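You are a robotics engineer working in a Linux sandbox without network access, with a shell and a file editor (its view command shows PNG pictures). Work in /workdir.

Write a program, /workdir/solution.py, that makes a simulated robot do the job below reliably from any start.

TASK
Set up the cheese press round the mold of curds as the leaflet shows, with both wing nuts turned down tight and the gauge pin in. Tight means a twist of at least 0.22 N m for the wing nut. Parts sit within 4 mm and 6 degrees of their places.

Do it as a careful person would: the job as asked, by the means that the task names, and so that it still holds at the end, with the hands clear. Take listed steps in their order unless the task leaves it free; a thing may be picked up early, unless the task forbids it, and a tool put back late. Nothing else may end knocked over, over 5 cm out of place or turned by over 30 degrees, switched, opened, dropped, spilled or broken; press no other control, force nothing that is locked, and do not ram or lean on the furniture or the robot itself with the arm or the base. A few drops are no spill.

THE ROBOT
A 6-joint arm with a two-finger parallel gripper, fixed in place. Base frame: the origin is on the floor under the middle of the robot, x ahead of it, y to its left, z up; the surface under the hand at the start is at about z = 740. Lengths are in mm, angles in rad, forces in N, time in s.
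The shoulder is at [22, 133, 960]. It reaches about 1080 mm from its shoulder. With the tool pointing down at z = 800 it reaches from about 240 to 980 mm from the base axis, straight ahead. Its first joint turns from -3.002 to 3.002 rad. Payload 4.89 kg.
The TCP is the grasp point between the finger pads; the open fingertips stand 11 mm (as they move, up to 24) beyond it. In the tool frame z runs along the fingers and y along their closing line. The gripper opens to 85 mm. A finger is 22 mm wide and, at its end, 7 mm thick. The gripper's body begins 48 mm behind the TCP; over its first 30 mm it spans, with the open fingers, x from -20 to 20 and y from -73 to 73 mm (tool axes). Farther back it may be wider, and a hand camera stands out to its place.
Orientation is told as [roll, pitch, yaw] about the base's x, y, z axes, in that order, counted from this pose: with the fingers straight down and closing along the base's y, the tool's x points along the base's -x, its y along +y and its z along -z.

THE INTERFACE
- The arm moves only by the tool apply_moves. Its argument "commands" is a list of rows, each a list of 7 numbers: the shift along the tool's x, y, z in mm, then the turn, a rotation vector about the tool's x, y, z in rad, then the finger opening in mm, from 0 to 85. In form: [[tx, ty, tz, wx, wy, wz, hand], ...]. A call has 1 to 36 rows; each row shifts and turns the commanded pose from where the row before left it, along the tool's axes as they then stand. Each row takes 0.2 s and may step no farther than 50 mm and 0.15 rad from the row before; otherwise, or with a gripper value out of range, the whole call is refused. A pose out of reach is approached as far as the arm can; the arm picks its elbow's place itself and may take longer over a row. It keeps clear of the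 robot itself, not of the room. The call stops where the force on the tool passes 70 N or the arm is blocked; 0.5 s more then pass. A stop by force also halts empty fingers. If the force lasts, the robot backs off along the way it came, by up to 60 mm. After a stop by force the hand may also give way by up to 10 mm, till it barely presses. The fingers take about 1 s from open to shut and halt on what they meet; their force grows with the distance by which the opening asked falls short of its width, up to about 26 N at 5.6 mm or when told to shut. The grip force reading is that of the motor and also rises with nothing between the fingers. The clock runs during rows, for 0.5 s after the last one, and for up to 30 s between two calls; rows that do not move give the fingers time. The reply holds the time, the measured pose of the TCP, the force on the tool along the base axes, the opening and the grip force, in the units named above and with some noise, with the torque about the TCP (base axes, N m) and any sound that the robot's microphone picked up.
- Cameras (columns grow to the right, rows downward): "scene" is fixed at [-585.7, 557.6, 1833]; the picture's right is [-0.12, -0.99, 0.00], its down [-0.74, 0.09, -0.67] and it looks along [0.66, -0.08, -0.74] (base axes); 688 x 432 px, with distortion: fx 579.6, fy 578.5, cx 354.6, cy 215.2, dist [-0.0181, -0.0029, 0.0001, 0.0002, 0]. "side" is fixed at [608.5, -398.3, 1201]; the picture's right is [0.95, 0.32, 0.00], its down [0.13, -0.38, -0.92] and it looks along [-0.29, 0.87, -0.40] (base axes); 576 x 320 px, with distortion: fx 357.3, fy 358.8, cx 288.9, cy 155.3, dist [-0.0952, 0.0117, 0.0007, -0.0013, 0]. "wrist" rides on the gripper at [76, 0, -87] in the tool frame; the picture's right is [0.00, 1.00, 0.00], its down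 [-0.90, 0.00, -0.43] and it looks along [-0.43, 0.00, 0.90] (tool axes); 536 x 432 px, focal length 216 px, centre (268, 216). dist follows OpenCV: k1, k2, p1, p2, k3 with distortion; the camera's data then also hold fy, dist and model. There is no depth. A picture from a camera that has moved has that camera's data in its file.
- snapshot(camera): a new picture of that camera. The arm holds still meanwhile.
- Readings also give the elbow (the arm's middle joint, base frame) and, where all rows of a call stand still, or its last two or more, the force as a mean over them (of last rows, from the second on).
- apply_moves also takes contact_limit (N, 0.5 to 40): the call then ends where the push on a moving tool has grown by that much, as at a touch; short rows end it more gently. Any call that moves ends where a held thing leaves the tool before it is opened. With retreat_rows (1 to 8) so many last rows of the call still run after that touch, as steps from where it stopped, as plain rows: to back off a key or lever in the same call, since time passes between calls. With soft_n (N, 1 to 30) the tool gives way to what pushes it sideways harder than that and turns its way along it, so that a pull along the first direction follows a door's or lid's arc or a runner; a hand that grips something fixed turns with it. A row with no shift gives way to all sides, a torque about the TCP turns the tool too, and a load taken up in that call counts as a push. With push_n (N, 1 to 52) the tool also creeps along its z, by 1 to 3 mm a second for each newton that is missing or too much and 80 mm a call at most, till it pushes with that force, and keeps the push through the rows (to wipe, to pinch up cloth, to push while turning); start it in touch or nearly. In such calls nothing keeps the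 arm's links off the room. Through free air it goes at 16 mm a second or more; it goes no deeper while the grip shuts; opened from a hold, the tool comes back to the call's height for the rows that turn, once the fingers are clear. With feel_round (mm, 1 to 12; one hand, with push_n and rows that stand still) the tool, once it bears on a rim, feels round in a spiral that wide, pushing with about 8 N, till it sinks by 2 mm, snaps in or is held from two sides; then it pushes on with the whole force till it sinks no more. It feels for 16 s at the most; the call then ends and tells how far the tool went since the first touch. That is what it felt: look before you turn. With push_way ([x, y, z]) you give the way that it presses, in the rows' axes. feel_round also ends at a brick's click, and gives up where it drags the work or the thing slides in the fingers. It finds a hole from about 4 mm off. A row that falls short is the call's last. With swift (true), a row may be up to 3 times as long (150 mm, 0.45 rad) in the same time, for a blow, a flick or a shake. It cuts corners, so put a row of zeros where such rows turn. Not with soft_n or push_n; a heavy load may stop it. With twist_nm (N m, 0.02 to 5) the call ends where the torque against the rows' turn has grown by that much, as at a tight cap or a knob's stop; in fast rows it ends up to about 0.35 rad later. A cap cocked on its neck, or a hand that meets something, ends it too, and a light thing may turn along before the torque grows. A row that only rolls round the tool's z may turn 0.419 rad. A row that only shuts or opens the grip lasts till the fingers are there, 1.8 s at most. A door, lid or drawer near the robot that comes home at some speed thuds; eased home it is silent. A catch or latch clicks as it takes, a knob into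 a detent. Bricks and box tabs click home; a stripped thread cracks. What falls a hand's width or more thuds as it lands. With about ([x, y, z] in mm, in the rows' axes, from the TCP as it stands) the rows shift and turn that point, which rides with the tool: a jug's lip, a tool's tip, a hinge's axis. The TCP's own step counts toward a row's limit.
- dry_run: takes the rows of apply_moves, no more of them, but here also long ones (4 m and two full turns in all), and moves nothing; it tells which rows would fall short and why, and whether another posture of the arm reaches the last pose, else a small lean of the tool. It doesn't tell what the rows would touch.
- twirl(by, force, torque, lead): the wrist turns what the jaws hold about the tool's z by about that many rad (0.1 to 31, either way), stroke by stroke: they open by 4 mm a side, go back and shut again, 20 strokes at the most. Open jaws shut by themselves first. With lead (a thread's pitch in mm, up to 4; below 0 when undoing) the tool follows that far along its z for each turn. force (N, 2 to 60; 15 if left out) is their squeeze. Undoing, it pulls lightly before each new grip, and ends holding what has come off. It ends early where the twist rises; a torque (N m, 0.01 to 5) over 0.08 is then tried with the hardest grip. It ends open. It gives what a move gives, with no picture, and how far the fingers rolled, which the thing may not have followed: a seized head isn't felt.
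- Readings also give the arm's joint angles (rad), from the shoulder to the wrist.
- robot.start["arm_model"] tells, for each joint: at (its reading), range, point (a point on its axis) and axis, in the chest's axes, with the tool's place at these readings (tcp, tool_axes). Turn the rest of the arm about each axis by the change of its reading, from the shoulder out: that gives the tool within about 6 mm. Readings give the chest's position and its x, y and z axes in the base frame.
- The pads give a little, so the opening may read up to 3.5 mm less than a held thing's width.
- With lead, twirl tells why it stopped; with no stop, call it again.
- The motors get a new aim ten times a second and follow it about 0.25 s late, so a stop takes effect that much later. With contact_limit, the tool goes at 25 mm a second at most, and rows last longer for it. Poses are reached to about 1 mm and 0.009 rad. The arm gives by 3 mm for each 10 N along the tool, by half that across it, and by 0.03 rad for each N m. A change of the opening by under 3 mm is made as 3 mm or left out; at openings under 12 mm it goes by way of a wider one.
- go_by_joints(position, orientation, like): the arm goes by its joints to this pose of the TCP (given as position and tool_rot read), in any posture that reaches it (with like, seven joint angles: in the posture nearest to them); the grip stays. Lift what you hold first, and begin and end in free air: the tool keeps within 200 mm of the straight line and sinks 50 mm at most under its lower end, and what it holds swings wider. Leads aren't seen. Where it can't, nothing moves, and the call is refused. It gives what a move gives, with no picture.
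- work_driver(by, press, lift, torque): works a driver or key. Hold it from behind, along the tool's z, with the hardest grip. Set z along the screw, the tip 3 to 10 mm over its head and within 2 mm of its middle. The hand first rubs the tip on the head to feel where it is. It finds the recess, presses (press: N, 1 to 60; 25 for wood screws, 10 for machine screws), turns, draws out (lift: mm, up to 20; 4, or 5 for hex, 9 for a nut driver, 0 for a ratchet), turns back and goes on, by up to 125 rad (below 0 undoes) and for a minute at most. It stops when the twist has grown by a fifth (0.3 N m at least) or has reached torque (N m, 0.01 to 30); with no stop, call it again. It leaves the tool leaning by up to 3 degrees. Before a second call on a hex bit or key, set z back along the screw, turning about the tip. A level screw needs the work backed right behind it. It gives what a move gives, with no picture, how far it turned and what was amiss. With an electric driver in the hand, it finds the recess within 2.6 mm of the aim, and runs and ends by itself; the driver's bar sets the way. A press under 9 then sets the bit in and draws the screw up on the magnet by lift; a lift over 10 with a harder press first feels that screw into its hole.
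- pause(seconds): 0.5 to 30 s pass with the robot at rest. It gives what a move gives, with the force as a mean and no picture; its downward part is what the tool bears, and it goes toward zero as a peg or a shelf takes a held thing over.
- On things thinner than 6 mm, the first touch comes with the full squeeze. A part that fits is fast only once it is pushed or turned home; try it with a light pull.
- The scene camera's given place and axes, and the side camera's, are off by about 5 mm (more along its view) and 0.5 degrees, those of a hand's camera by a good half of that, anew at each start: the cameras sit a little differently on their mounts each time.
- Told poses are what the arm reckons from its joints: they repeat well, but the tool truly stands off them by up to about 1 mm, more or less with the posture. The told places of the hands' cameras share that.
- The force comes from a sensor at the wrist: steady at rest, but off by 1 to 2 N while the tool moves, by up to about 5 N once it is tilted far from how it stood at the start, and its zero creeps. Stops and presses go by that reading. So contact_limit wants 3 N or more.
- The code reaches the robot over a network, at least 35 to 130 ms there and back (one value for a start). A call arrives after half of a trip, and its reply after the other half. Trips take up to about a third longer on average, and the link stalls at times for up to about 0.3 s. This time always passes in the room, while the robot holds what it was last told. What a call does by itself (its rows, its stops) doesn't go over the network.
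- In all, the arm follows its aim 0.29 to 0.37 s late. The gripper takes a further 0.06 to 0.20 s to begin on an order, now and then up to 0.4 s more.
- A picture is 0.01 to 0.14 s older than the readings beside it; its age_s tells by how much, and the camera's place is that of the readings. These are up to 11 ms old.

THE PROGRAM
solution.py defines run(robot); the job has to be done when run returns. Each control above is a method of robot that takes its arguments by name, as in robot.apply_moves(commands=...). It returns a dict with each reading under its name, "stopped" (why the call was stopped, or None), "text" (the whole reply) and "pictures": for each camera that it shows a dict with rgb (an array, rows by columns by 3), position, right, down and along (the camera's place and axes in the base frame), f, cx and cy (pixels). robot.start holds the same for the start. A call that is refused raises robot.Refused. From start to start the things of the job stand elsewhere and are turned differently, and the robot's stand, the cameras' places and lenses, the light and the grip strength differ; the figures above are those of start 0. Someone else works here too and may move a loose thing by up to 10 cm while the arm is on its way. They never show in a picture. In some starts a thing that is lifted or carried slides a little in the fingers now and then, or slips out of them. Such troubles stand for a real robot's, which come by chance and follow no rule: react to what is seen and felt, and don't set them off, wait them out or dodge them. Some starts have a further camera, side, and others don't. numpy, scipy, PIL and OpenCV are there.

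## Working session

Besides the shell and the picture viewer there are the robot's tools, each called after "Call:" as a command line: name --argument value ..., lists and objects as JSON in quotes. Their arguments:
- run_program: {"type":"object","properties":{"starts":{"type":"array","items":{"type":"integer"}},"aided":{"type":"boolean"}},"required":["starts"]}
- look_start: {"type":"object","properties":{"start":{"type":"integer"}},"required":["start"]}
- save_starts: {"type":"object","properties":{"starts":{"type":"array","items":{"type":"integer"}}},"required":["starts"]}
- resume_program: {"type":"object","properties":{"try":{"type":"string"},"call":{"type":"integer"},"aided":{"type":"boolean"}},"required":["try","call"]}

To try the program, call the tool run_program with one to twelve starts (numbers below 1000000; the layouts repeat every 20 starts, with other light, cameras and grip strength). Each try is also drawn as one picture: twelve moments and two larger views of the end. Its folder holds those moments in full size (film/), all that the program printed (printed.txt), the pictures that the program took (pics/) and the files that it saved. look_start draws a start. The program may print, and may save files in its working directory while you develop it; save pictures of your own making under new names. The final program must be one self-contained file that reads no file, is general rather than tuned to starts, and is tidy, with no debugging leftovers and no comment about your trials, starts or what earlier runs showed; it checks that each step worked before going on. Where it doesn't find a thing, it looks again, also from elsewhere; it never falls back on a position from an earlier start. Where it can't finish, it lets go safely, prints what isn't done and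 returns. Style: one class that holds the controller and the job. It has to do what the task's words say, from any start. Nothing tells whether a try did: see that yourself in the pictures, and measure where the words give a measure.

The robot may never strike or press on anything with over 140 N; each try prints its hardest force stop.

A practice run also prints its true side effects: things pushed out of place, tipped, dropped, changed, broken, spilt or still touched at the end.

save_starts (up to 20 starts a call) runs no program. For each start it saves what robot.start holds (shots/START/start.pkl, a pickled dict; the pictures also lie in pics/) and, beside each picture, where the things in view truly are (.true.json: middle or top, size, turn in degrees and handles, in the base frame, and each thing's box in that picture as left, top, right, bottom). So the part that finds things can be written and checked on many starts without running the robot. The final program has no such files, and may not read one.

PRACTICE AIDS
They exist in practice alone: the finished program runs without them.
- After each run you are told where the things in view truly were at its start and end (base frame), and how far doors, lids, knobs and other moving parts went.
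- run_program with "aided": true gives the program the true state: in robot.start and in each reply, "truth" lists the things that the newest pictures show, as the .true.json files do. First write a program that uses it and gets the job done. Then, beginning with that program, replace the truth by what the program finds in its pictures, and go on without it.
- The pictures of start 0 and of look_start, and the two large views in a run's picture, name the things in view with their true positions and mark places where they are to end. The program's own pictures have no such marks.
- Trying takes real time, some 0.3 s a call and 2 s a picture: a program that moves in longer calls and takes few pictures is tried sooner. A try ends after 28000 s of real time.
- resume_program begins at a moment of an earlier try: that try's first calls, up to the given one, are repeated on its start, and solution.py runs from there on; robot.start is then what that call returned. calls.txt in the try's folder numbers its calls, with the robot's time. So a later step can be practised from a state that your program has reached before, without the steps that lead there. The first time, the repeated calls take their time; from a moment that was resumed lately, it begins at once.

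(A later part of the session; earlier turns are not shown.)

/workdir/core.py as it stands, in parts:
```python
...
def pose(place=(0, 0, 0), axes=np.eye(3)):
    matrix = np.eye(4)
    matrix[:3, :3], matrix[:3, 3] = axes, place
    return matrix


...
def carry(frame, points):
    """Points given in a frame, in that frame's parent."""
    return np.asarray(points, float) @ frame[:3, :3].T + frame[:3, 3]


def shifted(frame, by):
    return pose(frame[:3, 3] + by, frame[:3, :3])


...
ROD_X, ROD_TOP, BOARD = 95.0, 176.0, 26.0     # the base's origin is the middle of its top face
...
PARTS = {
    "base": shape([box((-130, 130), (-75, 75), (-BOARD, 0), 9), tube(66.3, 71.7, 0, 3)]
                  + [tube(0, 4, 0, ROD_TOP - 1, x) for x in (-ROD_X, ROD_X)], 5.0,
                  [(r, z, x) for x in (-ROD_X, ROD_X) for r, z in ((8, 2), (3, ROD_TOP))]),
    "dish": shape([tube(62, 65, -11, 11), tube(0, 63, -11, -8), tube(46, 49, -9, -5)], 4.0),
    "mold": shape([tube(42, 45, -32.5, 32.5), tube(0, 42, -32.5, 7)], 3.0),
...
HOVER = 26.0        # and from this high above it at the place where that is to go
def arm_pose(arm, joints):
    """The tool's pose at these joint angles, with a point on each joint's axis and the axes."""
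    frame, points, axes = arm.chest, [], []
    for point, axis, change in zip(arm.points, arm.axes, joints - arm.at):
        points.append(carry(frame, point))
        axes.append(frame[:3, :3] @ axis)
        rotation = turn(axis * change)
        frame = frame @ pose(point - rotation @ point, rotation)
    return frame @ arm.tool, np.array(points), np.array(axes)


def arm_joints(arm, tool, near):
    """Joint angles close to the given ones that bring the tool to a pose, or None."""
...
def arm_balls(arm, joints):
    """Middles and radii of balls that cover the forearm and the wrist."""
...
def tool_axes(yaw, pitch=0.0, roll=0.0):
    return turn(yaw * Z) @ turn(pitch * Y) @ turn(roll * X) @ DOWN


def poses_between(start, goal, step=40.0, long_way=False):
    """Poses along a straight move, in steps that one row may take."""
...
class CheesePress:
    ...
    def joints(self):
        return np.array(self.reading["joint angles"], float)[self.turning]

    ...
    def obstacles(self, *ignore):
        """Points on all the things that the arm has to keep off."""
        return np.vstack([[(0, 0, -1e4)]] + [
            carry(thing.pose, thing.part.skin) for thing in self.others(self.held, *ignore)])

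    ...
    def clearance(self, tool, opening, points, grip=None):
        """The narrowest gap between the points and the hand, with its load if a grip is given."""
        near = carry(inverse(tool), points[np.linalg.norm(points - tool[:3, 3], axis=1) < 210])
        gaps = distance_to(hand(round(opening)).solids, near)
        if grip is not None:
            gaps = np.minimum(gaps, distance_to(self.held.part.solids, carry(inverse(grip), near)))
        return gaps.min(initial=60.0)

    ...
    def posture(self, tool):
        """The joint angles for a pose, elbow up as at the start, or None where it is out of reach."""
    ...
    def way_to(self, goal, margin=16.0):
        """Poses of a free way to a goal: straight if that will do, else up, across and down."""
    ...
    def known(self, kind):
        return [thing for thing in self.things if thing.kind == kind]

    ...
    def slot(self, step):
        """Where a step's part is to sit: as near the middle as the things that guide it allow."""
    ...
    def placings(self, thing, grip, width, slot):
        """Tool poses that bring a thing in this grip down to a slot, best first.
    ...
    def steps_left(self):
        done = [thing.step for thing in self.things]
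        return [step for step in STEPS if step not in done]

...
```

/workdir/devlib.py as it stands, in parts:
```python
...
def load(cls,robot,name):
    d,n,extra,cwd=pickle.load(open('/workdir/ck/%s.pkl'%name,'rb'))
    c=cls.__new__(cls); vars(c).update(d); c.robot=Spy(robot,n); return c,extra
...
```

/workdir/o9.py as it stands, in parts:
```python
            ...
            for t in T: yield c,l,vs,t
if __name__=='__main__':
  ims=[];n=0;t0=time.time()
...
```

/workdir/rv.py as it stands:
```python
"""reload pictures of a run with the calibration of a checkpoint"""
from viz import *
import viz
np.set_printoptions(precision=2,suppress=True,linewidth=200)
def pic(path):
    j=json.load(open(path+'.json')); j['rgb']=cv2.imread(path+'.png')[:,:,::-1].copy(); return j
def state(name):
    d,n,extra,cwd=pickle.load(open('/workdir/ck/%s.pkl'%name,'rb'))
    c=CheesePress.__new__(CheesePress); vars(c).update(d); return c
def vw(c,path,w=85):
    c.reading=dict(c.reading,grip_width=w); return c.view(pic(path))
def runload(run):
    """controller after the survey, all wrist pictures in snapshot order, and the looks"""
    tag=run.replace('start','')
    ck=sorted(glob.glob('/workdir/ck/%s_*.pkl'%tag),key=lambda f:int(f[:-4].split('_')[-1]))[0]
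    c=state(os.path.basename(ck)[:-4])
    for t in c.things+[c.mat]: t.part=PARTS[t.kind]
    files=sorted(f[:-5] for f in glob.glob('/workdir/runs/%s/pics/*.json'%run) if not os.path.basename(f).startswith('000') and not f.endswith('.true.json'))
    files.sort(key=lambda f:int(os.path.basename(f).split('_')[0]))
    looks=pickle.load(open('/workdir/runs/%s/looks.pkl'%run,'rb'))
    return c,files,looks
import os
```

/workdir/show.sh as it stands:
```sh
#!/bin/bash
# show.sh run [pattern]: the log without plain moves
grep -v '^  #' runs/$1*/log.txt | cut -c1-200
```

```bash
cd /workdir && ./show.sh 028_start22 | cut -c1-190 | sed -n 131,160p; echo; for s in 46 57 24; do echo == $s; ./show.sh 028_start$s | grep -v 'shows_press True\|study_slot\|study_grip .* False\|^#[0-9]* take\|^#[0-9]* aim [a-z ]* [0-9]\|advance\|^#[0-9]* scan' | cut -c1-150 | awk '/aim FAILED/{n++; if(n>1) exit} {print}' | sed -n '3,200p' | grep -v 'dish\|mold' ; done
```

```text
#347 find collar 0.80 79.55 [620.61 232.84 756.71] axis 1.00 err[-0.4 -0.2  0.7] T0
#355 reach 1.51 0.56 True [ 1.38  0.57 -1.3 ]
#357 pick collar z [-0. -0. -1.] seen 0.57 w 21.60 21.20 grip [ 1.47 -0.   19.89]
#357 take collar 40 True 0.00
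#357 aim FAILED[the collar can't be brought to its place] collar ? ?
#357 advance FAILED[the collar can't be brought to its place] collar 654.70 2010.71 69.63
#363 lay_aside collar [563.3  313.92 752.71] True
#363 recover ?
#369 find collar 0.79 79.30 [779.66 273.35 756.71] axis 1.00 err[-0.3 -0.6  0.7] T0
#377 reach 1.53 0.58 True [-0.61  0.09 -1.51]
#379 pick collar z [-0. -0. -1.] seen 0.56 w 21.60 22.00 grip [-0.48  0.   19.67]
#379 take collar 40 True 0.01
#379 aim FAILED[the collar can't be brought to its place] collar ? ?
#379 advance FAILED[the collar can't be brought to its place] collar 693.10 2137.97 71.49
#385 lay_aside collar [789.57 285.65 752.71] True
#385 recover ?
#391 find collar 0.85 88.23 [564.   313.31 756.71] axis 1.00 err[-0.  -0.7  0.7] T0
#399 reach 1.52 0.57 True [ 0.06 -0.27 -1.41]
#401 pick collar z [-0.  0. -1.] seen 0.56 w 21.60 21.50 grip [ 0.04  0.   19.88]
#401 take collar 40 True 0.00
#401 aim FAILED[the collar can't be brought to its place] collar ? ?
#401 advance FAILED[the collar can't be brought to its place] collar 730.30 2252.94 73.34
#407 lay_aside collar [563.3  313.92 752.71] True
#407 recover ?
#413 find collar 0.77 76.14 [789.74 285.6  756.71] axis 1.00 err[-0.3 -0.4  0.7] T0
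#421 reach 1.50 0.55 False [ 1.07 -0.6  -2.51]
#423 pick collar z [-0. -0. -1.] seen 0.53 w 21.60 21.20 grip [ 0.68  0.   19.78]
#423 take collar 40 True 0.00
#423 aim FAILED[the collar can't be brought to its place] collar ? ?
#423 advance FAILED[the collar can't be brought to its place] collar 768.50 2424.21 75.14

== 46
#53 reach 7.09 7.14 False [-0.48 -0.66 -0.08]
#64 tap [487. 561.] 7 -1.50 (0.22 [0.42 0.08])
#81 reach 44.45 44.45 False [ 0.22 -0.53 -0.61]
#94 tap [443. 488.] 7 -1.50 (-0.68 [0.11 0.07])
#106 find follower 0.64 162.89 [155.   561.42 767.31] axis 1.00 err[-0.  -0.6  1.3] T0
#111 reach 12.44 11.33 False [-0.2  -0.04 -0.53]
#113 pick follower z [-0.  0. -1.] seen 0.56 w 25 26.00 grip [-0.15 -0.   20.87]
#122 tap [431. 529.] 29 -1.50 (1.34 [0.21 0.28])
#128 check follower 0.65 0.55 [ 0.06 -0.89 -0.21] [ 0.89 -0.47 58.7 ] err[ 0.4 -1.3  0.5] T0
#134 find pusher 0.62 91.50 [ 65.88 636.55 771.81] axis 1.00 err[-0.1 -0.5  0.8] T0
#139 reach 23.57 20.68 False [-0.13  0.38  0.25]
#141 pick pusher z [-0. -0. -1.] seen 0.65 w 54 53.60 grip [ 0.35 -0.   22.95]
#143 study_grip pusher True 0.55 0.75 [-0.01  0.16  0.06] [-0.85  0.01  2.15] [ 0.27 -0.22  0.  ]
#152 tap [431. 529.] 23 -1.50 (-0.90 [ 0.27 -0.01])
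#158 check pusher 0.73 0.62 [-0.29 -0.84 -0.19] [ 0.18 -0.97 73.  ] err[ 0.6 -0.1  0.8] T0
#164 find press bar 0.84 441.46 [307.53 441.69 760.81] axis 1.00 err[-0.5 -0.3  0.8] T0
#170 reach 3.54 1.91 False [0.56 0.54 0.34]
#172 pick press bar z [-0.  0. -1.] seen 0.83 w 34 34.00 grip [ 0.15  0.   17.86]
#173 aim FAILED[stopped in row 6: the held thing left the tool; the commanded pose is now the measured one] press bar 0.00 [-0.01  0.01 -1.  ]
#175 recover ?
#187 find press bar 0.86 450.21 [307.37 441.74 760.81] axis 1.00 err[ 0.4 -0.3  0.8] T0
#192 reach 3.54 1.90 False [ 0.07 -0.81 -0.35]
#194 pick press bar z [-0.  0. -1.] seen 0.83 w 34 34.00 grip [-0.18  0.   17.47]
#200 tap [432. 529.] 88 -1.50 (57.14 [-0.02 -0.36])
#203 tap [432. 530.] 61.14 -1.50 (29.14 [ 0.02 -0.18])
#207 tap [431. 529.] 33.14 -1.50 (29.04 [-0.24 -0.33])
#211 tap [431. 530.] 33.04 -1.50 (-0.16 [-0.47 -0.37])
#217 check press bar 0.85 0.59 [-1.22  0.56 -0.84] [ -0.65  -0.19 100.  ] err[-0.4 -1.   0.8] T0
#223 find seat 0.71 72.01 [749.   233.98 744.82] axis 1.00 err[ 0.  -0.   0.8] T0
#231 reach 1.73 0.55 True [ 0.69  0.18 -0.94]
#233 pick seat z [-0. -0. -1.] seen 0.54 w 25.60 25.60 grip [ 4.35  0.   20.18]
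#240 tap [502. 462.] 72 3.00 (2.40 [0.38 0.04])
#246 check seat 0.67 0.58 [ 0.13 -0.09  0.02] [ 94.62   0.44 112.  ] err[ 0.1 -0.2  0.8] T0
#252 find seat 0.76 78.36 [579.75 271.32 756.81] axis 1.00 err[-0.3 -0.7  0.8] T0
#260 reach 1.77 0.59 True [ 0.2   0.13 -0.85]
#262 pick seat z [-0. -0. -1.] seen 0.54 w 25.60 25.60 grip [ 0.32  0.   20.19]
#268 tap [365. 598.] 72 3.00 (68.18 [ 0.08 -0.06])
#271 tap [366. 597.] 72 3.00 (68.08 [-0.1   0.27])
#275 tap [364. 597.] 72 3.00 (2.98 [ 0.23 -0.09])
#281 check seat 0.73 0.64 [-0.39 -0.71 -0.23] [-94.49   0.27 112.  ] err[-0.2 -1.   0.8] T0
#287 find spring 0.50 63.50 [649.01 296.53 768.81] axis 1.00 err[ 0.  -0.5  0.8] T0
#292 reach 13.66 12.97 False [0.37 0.16 0.58]
#294 pick spring z [ 0. -0. -1.] seen 0.51 w 17 17.70 grip [ 0.41 -0.   22.47]
#302 tap [498. 462.] 64 -1.50 (-0.81 [-0.21 -0.17])
#308 check spring 0.43 0.33 [-0.76  0.5  -0.45] [ 94.15  -0.49 132.  ] err[ 0.1 -0.5  0.8] T0
#320 find spring 0.43 53.38 [672.75 140.51 749.32] axis 0.00 err[-0.2 -0.5  0.3] T90
#328 reach 1.11 0.45 True [ 0.72 -0.07 -1.11]
#330 pick spring z [-0.18  0.19 -0.97] seen 0.39 w 17 17.30 grip [ 4.64  0.   19.78]
#332 shows_press False -79.50
#336 follow_base 0.65 False
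#343 tap [352. 584.] 64 -1.50 (-1.72 [-0.39 -0.12])
#349 check spring 0.45 0.30 [ 0.05 -1.79  0.81] [-93.7   -1.23 132.  ] err[ 0.2 -0.7  0.8] T0
#355 find top bar 0.85 475.29 [696.31 385.06 758.81] axis 1.00 err[0.3 0.1 0.8] T0
#362 reach 2.19 0.90 True [ 0.13  0.24 -1.02]
#364 pick top bar z [-0.  0. -1.] seen 0.82 w 28 27.90 grip [-0.03  0.   18.27]
== 57
#65 reach 9.27 9.32 False [-0.42 -0.19  0.29]
#76 tap [352. 568.] 7 -1.50 (-0.73 [-0.13  0.05])
#93 reach 44.46 44.46 False [-0.02  0.36 -0.43]
#101 recover ?
#113 reach 44.48 44.48 False [-0.57 -0.23 -0.43]
#124 tap [372. 595.] 7 -1.50 (4.56 [0.18 0.  ])
#128 tap [373. 596.] 7 -1.50 (4.56 [-0.33  0.2 ])
#131 tap [373. 594.] 7 -1.50 (4.46 [-0.03 -0.03])
#135 tap [371. 596.] 7 -1.50 (4.46 [-0.16 -0.04])
#138 tap [371. 594.] 7 -1.50 (4.36 [-0.16 -0.15])
#142 tap [374. 595.] 7 -1.50 (4.56 [-0.77  0.3 ])
#145 tap [371. 594.] 7 -1.50 (4.46 [0.14 0.04])
#157 find follower 0.67 176.32 [159.46 623.56 766.91] axis 1.00 err[-0.5 -0.4  0.9] T0
#163 reach 12.45 11.34 False [-0.17  0.07  0.26]
#165 pick follower z [-0.  0. -1.] seen 0.66 w 25 25.70 grip [-0.06  0.   21.66]
#167 study_grip follower True 0.34 0.66 [-0.   -0.14  0.01] [ 0.14 -0.1   7.  ] [-0.05 -1.75  0.  ]
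#176 tap [413. 585.] 29 -1.50 (-0.07 [ 0.23 -0.21])
#182 check follower 0.71 0.59 [ 0.4   0.02 -1.02] [-0.01  0.19 58.7 ] err[ 0.2 -0.1  0.1] T0
#188 find pusher 0.74 125.88 [-27.74 690.48 766.27] axis 0.95 err[0.3 0.5 0.3] T19
#194 reach 19.70 18.21 False [ 0.29 -0.14 -0.13]
#196 pick pusher z [ 0.22  0.24 -0.95] seen 0.70 w 54 53.80 grip [-0.13  0.   22.44]
#205 tap [413. 585.] 23 -1.50 (-0.54 [0.35 0.34])
#211 check pusher 0.69 0.59 [0.03 0.5  0.11] [-1.38  1.24 73.  ] err[-0.1  0.6  0.4] T0
#217 find press bar 0.89 479.67 [327.   425.19 760.41] axis 1.00 err[-0.   0.2  0.4] T0
#222 reach 3.56 1.93 False [ 0.02 -0.4   0.13]
#224 pick press bar z [-0.  0. -1.] seen 0.86 w 34 33.90 grip [-0.28  0.   17.76]
#232 tap [413. 584.] 88 -1.50 (-0.22 [-0.1  -0.36])
#238 check press bar 0.86 0.76 [-0.41  0.09 -0.83] [ -0.02   0.18 100.  ] err[ 0.1 -0.1  0.4] T0
#244 find seat 0.75 78.98 [524.49 234.96 756.41] axis 1.00 err[-0.5 -0.   0.4] T0
#252 reach 1.75 0.57 True [-0.05  0.03 -1.15]
#254 pick seat z [-0. -0. -1.] seen 0.68 w 25.60 25.70 grip [ 0.04  0.   19.98]
#261 tap [481. 516.] 72 3.00 (67.90 [0.16 0.21])
#266 tap [480. 515.] 71.90 3.00 (3.00 [-0.53  0.52])
#272 check seat 0.70 0.61 [-1.94 -0.34  0.4 ] [ 95.01  -0.6  112.  ] err[-0.9  0.5  0.4] T0
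#278 find seat 0.62 51.45 [395.42 276.45 753.42] axis 0.00 err[-0.6 -0.5  0.4] T90
#281 reach FAILED[something is in the way of the fingers] -11.38 -11.00 ? [ 2.33  7.19 10.45]
#281 pick FAILED[something is in the way of the fingers] seat z [-0.17 -0.52 -0.84] seen 0.56 w 25.60 32.80 grip ?
#283 recover ?
#289 find seat 0.64 54.95 [395.36 276.58 753.33] axis -0.00 err[-0.6 -0.4  0.3] T90
#295 reach FAILED[something is in the way of the fingers] -8.00 -8.36 True [3.28 2.93 7.27]
#295 pick FAILED[something is in the way of the fingers] seat z [-0.37 -0.34 -0.87] seen 0.58 w 25.60 32.40 grip ?
#297 recover ?
#303 find seat 0.65 57.36 [395.38 276.33 753.41] axis -0.00 err[-0.6 -0.7  0.4] T90
#309 reach FAILED[something is in the way of the fingers] -7.11 -6.89 True [0.36 1.93 6.07]
#309 pick FAILED[something is in the way of the fingers] seat z [-0.01 -0.34 -0.94] seen 0.68 w 25.60 32.80 grip ?
#311 recover ?
#317 find seat 0.64 54.29 [395.25 276.43 753.48] axis -0.00 err[-0.8 -0.6  0.5] T90
#323 reach 2.11 2.19 False [ 0.99 -0.35  0.38]
#325 pick seat z [-0.04 -0.31 -0.95] seen 0.56 w 25.60 26.10 grip [-3.64 -0.   18.65]
#327 shows_press False -7.67
#331 follow_base 0.67 False
#337 tap [337. 636.] 72 15.00 (65.08 [-0.08 -1.1 ])
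#340 tap [338. 635.] 69.08 15.00 (64.78 [-1.21 -0.91])
#343 tap [336. 635.] 68.78 15.00 (34.98 [ 0.21 -0.18])
#347 tap [337. 634.] 38.98 15.00 (14.98 [0.27 0.3 ])
#353 check seat 0.70 0.61 [-0.25 -0.23 -0.01] [-95.01  -0.34 112.  ] err[-0.4  0.5  0.4] T180
#359 find spring 0.57 105.98 [558.16 416.03 768.41] axis 1.00 err[-0.8  0.   0.4] T0
#365 reach 13.64 12.96 False [0.52 0.63 0.28]
#367 pick spring z [-0. -0. -1.] seen 0.55 w 17 17.90 grip [ 0.82  0.   22.08]
#374 tap [480. 516.] 64 -1.50 (-0.57 [0.59 0.12])
#380 check spring 0.53 0.40 [0.68 0.53 0.22] [ 95.58   0.18 132.  ] err[-0.6 -0.2  0.4] T0
#386 find spring 0.51 87.77 [408.78 241.06 748.92] axis 0.00 err[-0.2  0.1 -0.1] T90
#394 reach 2.17 1.48 True [-0.61 -0.08 -1.93]
#396 pick spring z [ 0.  0. -1.] seen 0.49 w 17 17.20 grip [ 3.45  0.   15.88]
#403 tap [339. 638.] 64 -1.50 (7.36 [-0.82 -0.76])
#407 tap [338. 638.] 11.36 -1.50 (17.36 [-0.54 -1.38])
#411 tap [338. 637.] 21.36 -1.50 (4.86 [ 0.18 -0.06])
#414 tap [339. 637.] 8.86 -1.50 (14.36 [-0.7  -0.88])
#418 tap [338. 637.] 18.36 -1.50 (16.86 [-0.8   0.06])
#422 tap [338. 637.] 20.86 -1.50 (16.26 [-0.38 -0.73])
#425 tap [338. 637.] 20.26 -1.50 (12.56 [ 0.13 -0.35])
#431 check spring 0.46 0.34 [-0.85 -0.43  1.14] [-95.29  -0.91 132.  ] err[-0.   0.3  0.4] T180
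#437 find top bar 0.91 533.54 [660.8  421.24 758.41] axis 1.00 err[-0.2  0.2  0.4] T0
#445 reach 2.20 0.91 True [-0.13  0.1  -1.43]
#447 pick top bar z [-0.  0. -1.] seen 0.82 w 28 28.10 grip [-0.27  0.   17.76]
#453 tap [413. 584.] 32 -1.50 (0.07 [0.53 0.03])
#459 check top bar 0.86 0.76 [-0.37  0.77 -0.9 ] [ -0.87   0.22 154.  ] err[-0.1  0.7  0.4] T0
#465 find collar 0.79 78.60 [637.47 262.12 756.41] axis 1.00 err[-0.5  0.1  0.4] T0
#473 reach 1.53 0.57 True [-0.22 -0.32 -1.3 ]
#475 pick collar z [ 0. -0. -1.] seen 0.57 w 21.60 21.80 grip [-0.19  0.   19.99]
== 24
#72 reach 6.04 6.11 False [ 0.05 -0.11 -0.9 ]
#81 tap [450. 597.] 7 -1.50 (-1.18 [ 0.23 -0.83])
#99 reach 44.46 44.48 False [ 0.16 -0.24  0.12]
#111 tap [353. 576.] 7 -1.50 (-0.61 [-0.2   0.19])
#123 find follower 0.65 165.12 [145.86 611.11 766.61] axis 1.00 err[-1.1 -0.9  0.6] T0
#129 reach 12.38 11.26 False [0.52 0.09 0.07]
#131 pick follower z [-0.  0. -1.] seen 0.58 w 25 25.50 grip [ 0.23 -0.   21.58]
#140 tap [395. 565.] 29 -1.50 (0.51 [-0.1   0.32])
#146 check follower 0.66 0.53 [ 0.24 -0.35 -0.5 ] [ 0.51 -0.14 58.7 ] err[-0.5 -1.4 -0.2] T0
#152 find pusher 0.67 122.09 [-32.86 742.64 767.75] axis 0.90 err[-0.9 -1.4 -1.3] T26
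#157 reach 17.47 16.53 False [-0.36  0.19  0.22]
#159 pick pusher z [ 0.31 -0.32 -0.9 ] seen 0.72 w 54 54.00 grip [ 0.15  0.   22.98]
#161 study_grip pusher True 0.64 0.76 [ 0.34 -0.16  0.09] [ 0.19 -0.12  1.  ] [ 0.63 -0.09  0.  ]
#169 tap [394. 566.] 23 -1.50 (-1.17 [0.33 0.42])
#175 check pusher 0.72 0.62 [ 0.05 -0.24 -0.22] [-1.   -0.41 73.  ] err[-0.7 -0.5  0.1] T0
#181 find press bar 0.86 450.51 [288.48 458.84 760.11] axis 1.00 err[-1.5 -1.2  0.1] T0
#187 reach 3.51 1.88 False [-0.7  -0.14 -0.55]
#189 pick press bar z [-0.  0. -1.] seen 0.84 w 34 33.80 grip [ 0.39 -0.   17.27]
#196 tap [394. 566.] 88 -1.50 (-0.13 [ 0.3  -0.31])
#202 check press bar 0.86 0.76 [ 0.38 -0.38 -1.13] [  1.26   0.54 100.  ] err[-1.4 -0.5  0.1] T0
#208 find seat 0.73 74.36 [426.55 230.26 744.12] axis 1.00 err[-1.4  0.3  0.1] T0
#216 reach 1.75 0.57 True [ 0.1   0.29 -1.16]
#218 pick seat z [-0. -0. -1.] seen 0.59 w 25.60 25.10 grip [ 0.2  -0.   19.88]
#223 tap [462. 498.] 72 3.00 (30.09 [ 0.55 -0.42])
#227 tap [463. 498.] 34.09 3.00 (27.59 [-0.   0.2])
#231 tap [463. 497.] 31.59 3.00 (31.09 [ 0.25 -0.1 ])
#235 tap [462. 497.] 35.09 3.00 (24.59 [ 0.63 -0.51])
#239 tap [463. 497.] 28.59 3.00 (3.29 [0.29 0.13])
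#245 check seat 0.67 0.59 [-0.27 -1.17 -0.11] [ 95.69   0.32 112.  ] err[-0.9 -0.5  0.1] T0
#251 find seat 0.76 79.90 [569.89 319.55 756.11] axis 1.00 err[-1.1 -0.5  0.1] T0
#259 reach 1.71 0.55 True [ 0.49  0.11 -1.15]
#261 pick seat z [-0. -0. -1.] seen 0.57 w 25.60 25.50 grip [ 0.57  0.   19.89]
#269 tap [328. 632.] 72 3.00 (3.59 [0.27 0.31])
#275 check seat 0.72 0.63 [-0.56  0.17 -0.06] [-94.74   0.58 112.  ] err[-1.2 -1.5  0.1] T0
#281 find spring 0.59 107.67 [489.73 154.99 756.12] axis 1.00 err[-1.3 -0.   0.1] T0
#283 pick FAILED[the spring is no longer where it was] spring z [-0. -0. -1.] seen 0.02 w 17 28.50 grip ?
#285 recover ?
#291 find spring 0.56 98.10 [631.28 256.55 768.11] axis 1.00 err[-1.7 -0.4  0.1] T0
#296 reach 13.55 12.88 False [ 0.39 -0.04 -0.13]
#298 pick spring z [ 0. -0. -1.] seen 0.52 w 17 17.90 grip [ 0.32 -0.   21.67]
#305 tap [462. 497.] 64 -1.50 (-1.19 [ 0.76 -0.3 ])
#311 check spring 0.48 0.37 [-1.03  0.05  0.45] [ 95.43  -0.47 132.  ] err[-1.7 -0.9  0.1] T0
#323 find spring 0.54 92.66 [562.03  96.41 756.12] axis 1.00 err[-2.   0.4  0.1] T0
#328 reach 13.61 12.94 False [ 0.12  0.11 -0.01]
#330 pick spring z [-0. -0. -1.] seen 0.49 w 17 17.10 grip [ 0.14  0.   21.78]
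#338 tap [329. 632.] 64 -1.50 (-0.80 [-0.39 -0.14])
#344 check spring 0.46 0.30 [-1.18  0.52  0.08] [-94.45  -0.12 132.  ] err[-1.5 -0.2  0.1] T0
#350 find top bar 0.84 469.80 [659.74 420.39 758.11] axis 1.00 err[-1.3 -0.6  0.1] T0
#357 reach 2.21 0.92 True [-0.12  0.31 -1.92]
#359 pick top bar z [ 0. -0. -1.] seen 0.79 w 28 28.10 grip [-0.37  0.   17.37]
#364 tap [395. 565.] 32 -1.50 (-0.16 [-0.56  0.19])
#370 check top bar 0.81 0.71 [-1.1   0.37 -1.35] [ -0.63   0.   154.  ] err[-1.2 -0.5  0.1] T0
#376 find collar 0.83 83.63 [543.66 263.56 756.11] axis 1.00 err[-1.3 -0.4  0.1] T0
#383 reach 1.52 0.56 True [-0.06 -0.29 -1.4 ]
#385 pick collar z [-0. -0. -1.] seen 0.51 w 21.60 21.30 grip [-0.21  0.   19.78]
#385 aim FAILED[the collar can't be brought to its place] collar ? ?
#391 lay_aside collar [518.03 300.94 752.11] True
#391 recover ?
#397 find collar 0.73 67.46 [616.33 203.44 756.11] axis 1.00 err[-1.7 -0.6  0.1] T0
#405 reach 1.57 0.58 True [ 0.06  0.09 -1.89]
#407 pick collar z [-0. -0. -1.] seen 0.56 w 21.60 21.70 grip [ 0.12 -0.   19.39]
```

```bash
cd /workdir && ./show.sh 028_start46 | sed -n '/^#364 pick/,$p' | grep -v 'shows_press True\|study_slot\|^#[0-9]* take\|advance' | cut -c1-150 | head -42; echo; ./show.sh 028_start57 | sed -n '/^#93 reach/,/^#124 tap/p' | cut -c1-170;  grep -A8 '^  #95 ' runs/028_start57/log.txt | grep '^  #' | cut -c1-200; echo;  ./show.sh 028_start57 | sed -n '/^#475 pick/,$p' | head -12 | cut -c1-170; grep -A6 '^  #171 ' runs/028_start46/log.txt | grep '^  #' | cut -c1-260
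```

```text
#364 pick top bar z [-0.  0. -1.] seen 0.82 w 28 27.90 grip [-0.03  0.   18.27]
#365 aim FAILED[stopped in row 4: the held thing left the tool; the commanded pose is now the measured one] top bar 0.00 [ 0. -0. -1.]
#367 recover ?
#373 scan [290.  87.] ()
#379 find top bar 0.88 500.90 [698.63 386.83 758.81] axis 1.00 err[-0.4 -0.2  0.8] T0
#386 reach 2.21 0.93 True [ 0.86 -0.13 -0.83]
#388 pick top bar z [-0.  0. -1.] seen 0.82 w 28 27.90 grip [ 0.72 -0.   18.45]
#390 study_grip top bar False 0.66 0.71 [0.39 0.04 0.05] [0.3  0.06 1.44] [ 0.05 -0.05 -0.16]
#390 aim top bar 0.00 [-0.01  0.01 -1.  ]
#395 tap [432. 529.] 32 -1.50 (-0.01 [0.19 0.22])
#401 check top bar 0.80 0.70 [-0.7   0.08 -1.08] [ -0.38  -0.09 154.  ] err[-0.1 -1.   0.8] T0
#407 find collar 0.64 53.92 [422.81 254.34 750.77] axis 0.64 err[-0.2 -0.7 -0.2] T51
#413 reach FAILED[something is in the way of the fingers] -7.61 -7.95 True [2.95 4.4  6.83]
#413 pick FAILED[something is in the way of the fingers] collar z [-0.39 -0.51 -0.77] seen 0.70 w 21.60 34.00 grip ?
#415 recover ?
#421 find collar 0.83 83.68 [476.25 164.75 744.82] axis 1.00 err[ 0.2 -0.3  0.8] T0
#429 reach 1.53 0.58 True [ 0.22 -0.08 -1.51]
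#431 pick collar z [-0. -0. -1.] seen 0.64 w 21.60 21.70 grip [ 0.2   0.   19.67]
#431 aim FAILED[the collar can't be brought to its place] collar ? ?
#437 lay_aside collar [512.67 222.32 752.81] True
#437 recover ?
#443 find collar 0.62 52.54 [422.74 254.29 751.35] axis 0.64 err[-0.3 -0.7  0.4] T51
#450 reach 0.62 0.87 True [-0.19 -0.53 -2.1 ]
#452 pick collar z [-0.14  0.34 -0.93] seen 0.61 w 21.60 21.30 grip [-4.52 -0.   20.89]
#457 lay_aside collar [442.04 293.11 752.81] False
#463 find collar 0.74 67.32 [510.44 220.46 756.81] axis 1.00 err[-3.6 -2.5  0.8] T0
#470 reach FAILED[something is in the way of the fingers] 1.51 0.56 True [0.32 0.55 5.21]
#470 pick FAILED[something is in the way of the fingers] collar z [ 0.  0. -1.] seen 0.71 w 21.60 33.60 grip ?
#472 recover ?
#478 scan [ 176. -159.] ()
#484 scan [ 275. -162.] ()
#490 find collar 0.79 79.32 [512.83 202.66 756.81] axis 1.00 err[-0.2 -0.3  0.8] T0
#498 reach 1.52 0.57 True [-0.72  0.5  -1.6 ]
#500 pick collar z [-0. -0. -1.] seen 0.59 w 21.60 22.00 grip [-0.35  0.   19.68]
#500 aim FAILED[the collar can't be brought to its place] collar ? ?
#506 lay_aside collar [512.67 222.32 752.81] True
#506 recover ?
#512 find collar 0.81 81.42 [450.74 303.71 756.81] axis 1.00 err[-0.3 -0.3  0.8] T0
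#519 reach 1.53 0.57 True [-0.18 -0.1  -1.6 ]
#521 pick collar z [-0.  0. -1.] seen 0.58 w 21.60 22.00 grip [-0.13 -0.   19.69]
#521 aim FAILED[the collar can't be brought to its place] collar ? ?
#527 lay_aside collar [456.19 307.24 752.81] True

#93 reach 44.46 44.46 False [-0.02  0.36 -0.43]
#95 pick mold z [-0.  0. -1.] seen 0.81 w 4 4.30 grip [  0.18 -43.5   36.39]
#95 take mold 40 True 0.00
#95 aim FAILED[no free way for the arm] mold 0.00 [-0. -0. -1.]
#95 advance FAILED[no free way for the arm] mold 187.20 507.46 41.58
#101 lay_aside mold [173.04 824.23 752.41] True
#101 recover ?
#107 find mold 0.74 386.61 [172.48 825.19 784.91] axis 1.00 err[-0.5  0.2  0.9] T0
#113 reach 44.48 44.48 False [-0.57 -0.23 -0.43]
#115 pick mold z [ 0.  0. -1.] seen 0.79 w 4 3.90 grip [ -0.67 -43.5   36.49]
#115 take mold 40 True 0.00
#117 study_grip mold False 0.74 0.76 [-0.05  0.84  0.15] [-0.19  0.58  0.75] [-0.48 -0.33 -0.  ]
#117 shows_press True 1267.43
#119 study_grip mold False 0.77 0.79 [-0.    0.9   0.14] [-0.15  0.64  0.7 ] [-0.53 -0.3  -0.  ]
#119 shows_press True 984.77
#119 study_slot 0.60 [[-0.07  0.27 -0.  ]]
#119 aim mold 0.00 [ 0.01 -0.01 -1.  ]
#124 tap [372. 595.] 7 -1.50 (4.56 [0.18 0.  ])
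  #95 R507 apply n=3 {'contact_limit': 15.0} t=187 p=[110.4 877.8 851.8] r=[ 0.3  0.  81.5] F=[ 0.5 -0.3 -3.5] M=[0.07 0.21 0.  ] w=4.3 g=20 j6=-0.07  
  #96 R512 apply n=2  t=189 p=[110.7 877.6 861.1] r=[ 0.3  0.1 81.5] F=[ 0.  -0.1 -2.9] M=[0.02 0.13 0.  ] w=4.3 g=21 j6=-0.07  
  #97 R521 apply n=7  t=191 p=[130.9 833.4 832.1] r=[-0.2  0.1 78.2] F=[ 0.2  0.1 -2.6] M=[0.   0.15 0.  ] w=4.3 g=21 j6=-0.04  
  #98 R540 apply n=16 {'contact_limit': 4.0} t=194 p=[130.5 834.  821.5] r=[-0.3  0.1 78.2] F=[ 0.1  0.3 -1.9] M=[0.04 0.12 0.03] w=4.3 g=21 j6=-0.04 stopped in row 14: the force on the tool changed b
  #99 R547 apply n=1  t=195 p=[131.4 833.6 822.5] r=[-0.2  0.1 78.2] F=[ 0.3  0.3 -3. ] M=[-0.01  0.16 -0.01] w=4.3 g=20 j6=-0.04  

#475 pick collar z [ 0. -0. -1.] seen 0.57 w 21.60 21.80 grip [-0.19  0.   19.99]
#475 take collar 40 True 0.00
#475 aim FAILED[the collar can't be brought to its place] collar ? ?
#475 advance FAILED[the collar can't be brought to its place] collar 807.70 2517.60 73.73
#481 lay_aside collar [619.21 286.71 752.41] True
#481 recover ?
#487 find collar 0.79 79.63 [438.07 332.6  756.41] axis 1.00 err[-0.9 -0.4  0.4] T0
#495 reach 1.54 0.58 True [ 0.7   0.56 -1.4 ]
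#497 pick collar z [-0.  0. -1.] seen 0.66 w 21.60 21.80 grip [ 0.99  0.   19.87]
#497 take collar 40 True 0.00
#497 aim FAILED[the collar can't be brought to its place] collar ? ?
#497 advance FAILED[the collar can't be brought to its place] collar 842.90 2636.01 75.57
  #171 R837 apply n=1  t=298 p=[308.2 442.1 778.6] r=[  0.   -0.7 130.9] F=[-0.3 -0.4  0.2] M=[0.02 0.   0.02] w=34.0 g=33 j6=-1.50  
  #172 R844 apply n=3 {'contact_limit': 15.0} t=300 p=[307.6 441.7 807.6] r=[  0.   -0.7 130.9] F=[-0.6 -0.8 -1. ] M=[ 0.1  -0.06  0.  ] w=34.0 g=33 j6=-1.50  
  #173 R851 apply n=9  t=302 p=[350.5 470.  926.6] r=[  0.   -0.6 132.3] F=[-0.3 -0.2 -0.2] M=[ 0.03 -0.03 -0.01] w=25.3 g=0 j6=-1.54 stopped in row 6: the held thing left the tool; the commanded pose is now the measured one 
```

```bash
cd /workdir && ls ck | grep 028 | tr '\n' ' '; sed -n '/^  #452 /,/^  #473 /p' runs/028_start46/log.txt | grep '^  #' | cut -c1-210; ls runs/028_start46/pics | grep png | tail -42 | tr '\n' ' '; python3 - <<'E'
import pickle,numpy as np
L=pickle.load(open('/workdir/runs/028_start46/looks.pkl','rb'))
for l in L:
    if 430<l['n']<495: print(l['n'],l['by'],l['shots'],l['place'].round(),[(x['centre'],x['tilt']) for x in l['truth'] if 'collar' in x['name']])
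E
```

```text
028_22_110.pkl 028_22_139.pkl 028_22_168.pkl 028_22_198.pkl 028_22_231.pkl 028_22_260.pkl 028_22_287.pkl 028_22_313.pkl 028_22_341.pkl 028_22_53.pkl 028_22_83.pkl 028_24_117.pkl 028_24_146.pkl 028_24_175.pkl 028_24_202.pkl 028_24_245.pkl 028_24_275.pkl 028_24_311.pkl 028_24_344.pkl 028_24_370.pkl 028_24_61.pkl 028_24_87.pkl 028_46_100.pkl 028_46_128.pkl 028_46_158.pkl 028_46_217.pkl 028_46_246.pkl 028_46_281.pkl 028_46_308.pkl 028_46_349.pkl 028_46_401.pkl 028_46_41.pkl 028_46_70.pkl 028_57_151.pkl 028_57_182.pkl 028_57_211.pkl 028_57_238.pkl 028_57_272.pkl 028_57_353.pkl 028_57_380.pkl 028_57_431.pkl 028_57_459.pkl 028_57_53.pkl 028_57_553.pkl 028_57_82.pkl   #452 R2324 apply n=3 {'contact_limit': 15.0} t=804 p=[422.3 244.2 800. ] r=[21.6 -1.1 26.2] F=[0.4 0.2 0.5] M=[-0.06  0.03 -0.01] w=21.3 g=28 j6=-0.41  
  #453 R2336 apply n=13  t=807 p=[430.3 278.4 792.2] r=[ 37.6 -38.2   8.1] F=[0.4 0.  0.2] M=[-0.07  0.04  0.02] w=21.3 g=28 j6=-0.23  
  #454 R2353 apply n=16 {'contact_limit': 4.0} t=811 p=[430.7 278.3 780.8] r=[ 37.6 -38.3   8.1] F=[-0.7  0.8  1. ] M=[-0.09 -0.07 -0.11] w=21.3 g=28 j6=-0.23 stopped in row 16: the force on the tool changed by
  #455 R2363 apply n=1  t=812 p=[430.7 278.3 781.6] r=[ 37.6 -38.2   8.1] F=[0.1 0.9 0. ] M=[-0.14  0.02 -0.07] w=21.3 g=28 j6=-0.23  
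  #456 R2380 apply n=1  t=813 p=[430.8 278.4 782.1] r=[ 37.7 -38.3   8.1] F=[0.8 1.9 2.5] M=[-0.06  0.   -0.03] w=33.2 g=0 j6=-0.23  
  #457 R2391 apply n=3  t=814 p=[416.9 254.7 803.3] r=[ 37.7 -38.2   8.1] F=[ 0.4  1.3 -0.3] M=[-0.13  0.05 -0.1 ] w=33.2 g=0 j6=-0.36  
  #458 R2396 apply n=14  t=816 p=[416.7 254.9 836. ] r=[ 37.8 -38.4   8. ] F=[ 0.5  0.2 -0.2] M=[-0.04  0.02 -0.01] w=85.1 g=0 j6=-0.36  {'out of reach, approached as far as the arm can': "row 2 (row 2: the arm
  #459 R2397 snap wrist
  #460 R2400 apply n=13  t=818 p=[416.7 254.9 836. ] r=[ 37.8 -38.4   8. ] F=[ 0.3  0.6 -0.4] M=[-0.05  0.   -0.05] w=85.1 g=0 j6=-0.36  {'out of reach, approached as far as the arm can': "row 1 (row 1: the arm
  #461 R2401 snap wrist
  #462 R2403 apply n=13  t=819 p=[416.7 254.9 836. ] r=[ 37.8 -38.4   8. ] F=[-0.2  1.1 -0.4] M=[-0.1  -0.05 -0.12] w=85.1 g=0 j6=-0.36  {'out of reach, approached as far as the arm can': "row 1 (row 1: the arm
  #463 R2405 snap wrist
  #464 R2412 apply n=13  t=822 p=[416.7 254.9 836. ] r=[ 37.8 -38.4   8. ] F=[-0.1  0.6 -0.2] M=[-0.07 -0.03 -0.1 ] w=33.6 g=0 j6=-0.36  {'out of reach, approached as far as the arm can': "row 1 (row 1: the arm
  #465 R2413 snap wrist
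  #466 R2442 apply n=36 {'contact_limit': 5.0} t=830 p=[505.6 221.2 788.6] r=[ 37.8 -38.4   8. ] F=[-0.5  0.8  2.2] M=[-0.12  0.06 -0.04] w=33.6 g=0 j6=-0.43  
  #467 R2461 apply n=2 {'contact_limit': 5.0} t=831 p=[509.2 219.8 785.8] r=[ 37.7 -38.4   8. ] F=[-1.2 -0.6  2.3] M=[-0.1   0.05 -0.05] w=34.0 g=0 j6=-0.43  
  #468 R2487 apply n=8  t=834 p=[511.7 220.5 784.5] r=[ 0.2  0.  26.9] F=[-0.2  0.2  0.2] M=[0.   0.   0.01] w=33.6 g=0 j6=-0.29  
  #469 R2488 apply n=1  t=835 p=[510.9 221.1 784.4] r=[ 0.2 -0.1 27.4] F=[ 0.  -0.2  0.2] M=[0.05 0.01 0.02] w=33.6 g=0 j6=-0.29  
  #470 R2506 apply n=7 {'contact_limit': 4.0} t=836 p=[510.8 221.  783.2] r=[ 0.2  0.  27.4] F=[ 0.2 -0.1  0.9] M=[0.02 0.01 0.03] w=33.6 g=0 j6=-0.29 stopped in row 5: the force on the tool changed by as much 
  #471 R2518 apply n=1  t=837 p=[510.8 221.  783.2] r=[ 0.2  0.  27.4] F=[ 0.2 -0.2  0.7] M=[0.05 0.05 0.02] w=39.5 g=0 j6=-0.29  
  #472 R2522 apply n=6 {'contact_limit': 10.0} t=839 p=[510.8 221.  813.1] r=[ 0.2 -0.1 27.4] F=[-0.5 -0.8  0.2] M=[ 0.12 -0.05  0.  ] w=39.5 g=0 j6=-0.29  
  #473 R2526 apply n=8  t=842 p=[491.8 341.7 875.9] r=[-0.2  0.  44.8] F=[-0.4  0.3  0.2] M=[-0.03 -0.04  0.01] w=85.1 g=0 j6=-0.36  
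450_wrist.png 453_wrist.png 455_wrist.png 457_wrist.png 465_wrist.png 467_wrist.png 469_wrist.png 471_wrist.png 488_wrist.png 490_wrist.png 492_wrist.png 494_wrist.png 509_wrist.png 511_wrist.png 513_wrist.png 515_wrist.png 524_wrist.png 526_wrist.png 528_wrist.png 531_wrist.png 533_wrist.png 535_wrist.png 537_wrist.png 539_wrist.png 541_wrist.png 543_wrist.png 560_wrist.png 562_wrist.png 564_wrist.png 566_wrist.png 581_wrist.png 583_wrist.png 585_wrist.png 588_wrist.png 603_wrist.png 605_wrist.png 607_wrist.png 609_wrist.png 626_wrist.png 628_wrist.png 630_wrist.png 632_wrist.png 443 find [123, 124, 125] [423. 255. 751.] [([514.0, 223.0, 756.0], 0), ([423.0, 255.0, 751.0], 51)]
463 find [127, 128, 129] [513. 222. 758.] [([514.0, 223.0, 756.0], 0), ([451.0, 304.0, 756.0], 0)]
478 find [131, 132, 133] [443. 293. 771.] [([513.0, 203.0, 756.0], 0), ([451.0, 304.0, 756.0], 0)]
484 find [134, 135, 136] [511. 220. 757.] [([513.0, 203.0, 756.0], 0), ([451.0, 304.0, 756.0], 0)]
490 find [137, 138, 139] [512. 203. 757.] [([513.0, 203.0, 756.0], 0), ([451.0, 304.0, 756.0], 0)]
```

```bash
cd /workdir && grep -h 'out of reach' runs/028_*/log.txt | cut -c1-520 | head -8; grep -c 'out of reach' runs/028_*/log.txt; python3 - <<'E'
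from rv import *
c=state('028_46_401'); print(c.arm.limits, c.arm.at)
tool=pose([416.7,254.9,836.],tool_axes(*np.radians([8,-38.4,37.8])))
j=c.posture(tool); print(j)
_,p,a=arm_pose(c.arm,j); print(p); print(a); print(tool)
E
```

```text
  #458 R2396 apply n=14  t=816 p=[416.7 254.9 836. ] r=[ 37.8 -38.4   8. ] F=[ 0.5  0.2 -0.2] M=[-0.04  0.02 -0.01] w=85.1 g=0 j6=-0.36  {'out of reach, approached as far as the arm can': "row 2 (row 2: the arm would meet the robot's body; short by 30.0 mm and 0.0 rad)"}
  #460 R2400 apply n=13  t=818 p=[416.7 254.9 836. ] r=[ 37.8 -38.4   8. ] F=[ 0.3  0.6 -0.4] M=[-0.05  0.   -0.05] w=85.1 g=0 j6=-0.36  {'out of reach, approached as far as the arm can': "row 1 (row 1: the arm would meet the robot's body; short by 30.0 mm and 0.0 rad)"}
  #462 R2403 apply n=13  t=819 p=[416.7 254.9 836. ] r=[ 37.8 -38.4   8. ] F=[-0.2  1.1 -0.4] M=[-0.1  -0.05 -0.12] w=85.1 g=0 j6=-0.36  {'out of reach, approached as far as the arm can': "row 1 (row 1: the arm would meet the robot's body; short by 30.0 mm and 0.0 rad)"}
  #464 R2412 apply n=13  t=822 p=[416.7 254.9 836. ] r=[ 37.8 -38.4   8. ] F=[-0.1  0.6 -0.2] M=[-0.07 -0.03 -0.1 ] w=33.6 g=0 j6=-0.36  {'out of reach, approached as far as the arm can': "row 1 (row 1: the arm would meet the robot's body; short by 30.0 mm and 0.0 rad)"}
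runs/028_start22/log.txt:0
runs/028_start24/log.txt:0
runs/028_start46/log.txt:4
runs/028_start57/log.txt:0
[[-2.97  2.97]
 [-1.66  1.95]
 [ 0.03  2.86]
 [-1.15  4.76]
 [-2.97  2.97]
 [-3.05  3.05]] [-0.34 -0.01  1.74  1.73  1.57 -0.34]
NoneTraceback (most recent call last):
  File "<stdin>", line 5, in <module>
  File "/workdir/core.py", line 708, in arm_pose
    for point, axis, change in zip(arm.points, arm.axes, joints - arm.at):
                                                         ~~~~~~~^~~~~~~~
TypeError: unsupported operand type(s) for -: 'NoneType' and 'float'
```

```bash
cd /workdir && python3 - <<'E'
from rv import *
c=state('028_46_401')
for z in (782,803,836,866):
    tool=pose([416.7,254.9,z],tool_axes(*np.radians([8,-38.4,37.8])))
    j0=c.posture(pose([416.7,254.9,z],tool_axes(0.5)))
    j=j0
    for t in poses_between(arm_pose(c.arm,j0)[0],tool): j=arm_joints(c.arm,t,j)
    print(z,j,c.posture(tool))
    _,p,a=arm_pose(c.arm,j)
print(p); print(a); print(tool)
print(arm_balls(c.arm,j)[0][::4])
E
cat runs/028_start46/calls.txt | sed -n 458,460p | cut -c1-300
```

```text
782 [-0.17  0.83  2.74  4.    0.75 -0.36] [-0.17  0.83  2.74  4.    0.75 -0.36]
803 [-0.17  0.71  2.76  3.9   0.75 -0.36] None
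836 [-0.17  0.5   2.78  3.71  0.75 -0.36] None
866 [-0.17  0.3   2.78  3.51  0.75 -0.36] None
[[  59.9     0.01  959.8 ]
 [  83.16  135.99  959.8 ]
 [ 185.07  -14.3  1365.77]
 [ 208.48  -18.36  974.46]
 [ 229.9   106.86  974.46]
 [ 359.71  159.03  953.86]]
[[ 0.    0.    1.  ]
 [ 0.17  0.99  0.  ]
 [ 0.17  0.99 -0.  ]
 [-0.17 -0.99  0.  ]
 [-0.9   0.15 -0.41]
 [ 0.4   0.68 -0.62]]
[[ -0.78  -0.49   0.4  416.7 ]
 [ -0.11   0.73   0.68 254.9 ]
 [ -0.62   0.48  -0.62 866.  ]
 [  0.     0.     0.     1.  ]]
[[ 185.07  -14.3  1365.77]
 [ 186.65  -75.47 1170.12]
 [ 188.22 -136.64  974.46]
 [ 199.63  -69.97  974.46]
 [ 223.85   71.49  974.46]
 [ 252.33  103.02  984.79]
 [ 297.2    95.35 1005.45]
 [ 310.62   76.31 1029.72]
 [ 338.67  123.58  986.37]]
458 816.5 s apply_moves
459 816.7 s snapshot
460 817.8 s apply_moves
```

View /workdir/runs/028_start46/film.png

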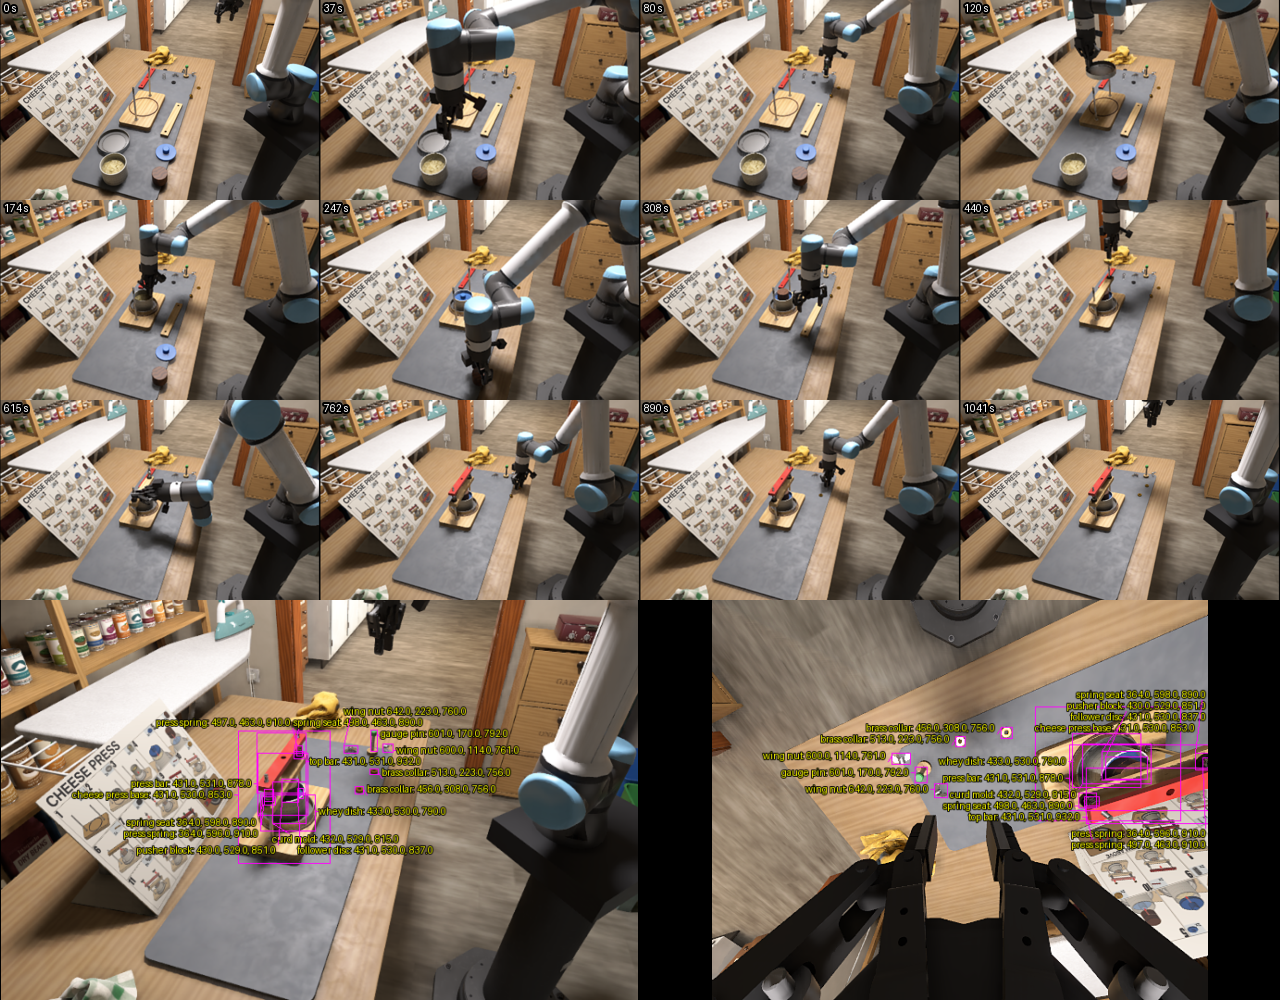

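```bash
cd /workdir && cat > o14.py <<'E'
from rv import *
def put(c,p,r,w):
    tool=pose(p,tool_axes(*np.radians(r[::-1]))); j=c.posture(tool); J=np.zeros(7); J[c.turning]=j
    c.reading=dict(c.reading,position=np.array(p),tool_rot=np.radians(r),grip_width=w); c.reading['joint angles']=J; return tool
def st(name):
    c=state(name)
    for t in c.things+[c.mat]: t.part=PARTS[t.kind]
    return c
if __name__=='__main__':
    c=st('028_57_82'); tool=put(c,[110.4,877.8,851.8],[0.3,0,81.5],4.3)
    m=c.known('mold')[0]; c.held=m; c.grip=pose([0.18,-43.5,36.39],tool[:3,:3].T@m.pose[:3,:3]); c.width=4.3; c.opening=0
    step=c.steps_left()[0]; slot=c.slot(step); P=c.placings(m,c.grip,4.3,slot); print(len(P),c.joints())
    hover=shifted(P[0].tool,(slot.drop+HOVER)*Z); lift=c.base.pose[2,3]+ROD_TOP+15-carry(hover@c.grip,m.part.skin)[:,2].min()
    goal=shifted(hover,lift*Z); print(goal[:3,3],c.posture(goal),c.way_to(goal) is None)
    for z in range(850,1120,30):
        t=shifted(tool,(z-851.8)*Z); print(z,arm_joints(c.arm,t,c.joints()),c.clearance(t,4,c.obstacles(),c.grip))
E
python3 o14.py
```

```text
16 [ 1.36  1.11  0.6   1.71  1.57 -0.06]
[ 401.17  625.19 1038.54] [0.88 0.52 1.18 1.7  1.57 0.58] True
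850 [ 1.36  1.11  0.61  1.72  1.57 -0.06] 60.0
880 [ 1.36  1.1   0.56  1.65  1.57 -0.06] 60.0
910 [ 1.36  1.09  0.49  1.58  1.57 -0.06] 60.0
940 [ 1.36  1.09  0.41  1.5   1.57 -0.06] 60.0
970 [ 1.36  1.12  0.28  1.4   1.57 -0.06] 60.0
1000 None 60.0
1030 None 60.0
1060 None 60.0
1090 None 60.0
```

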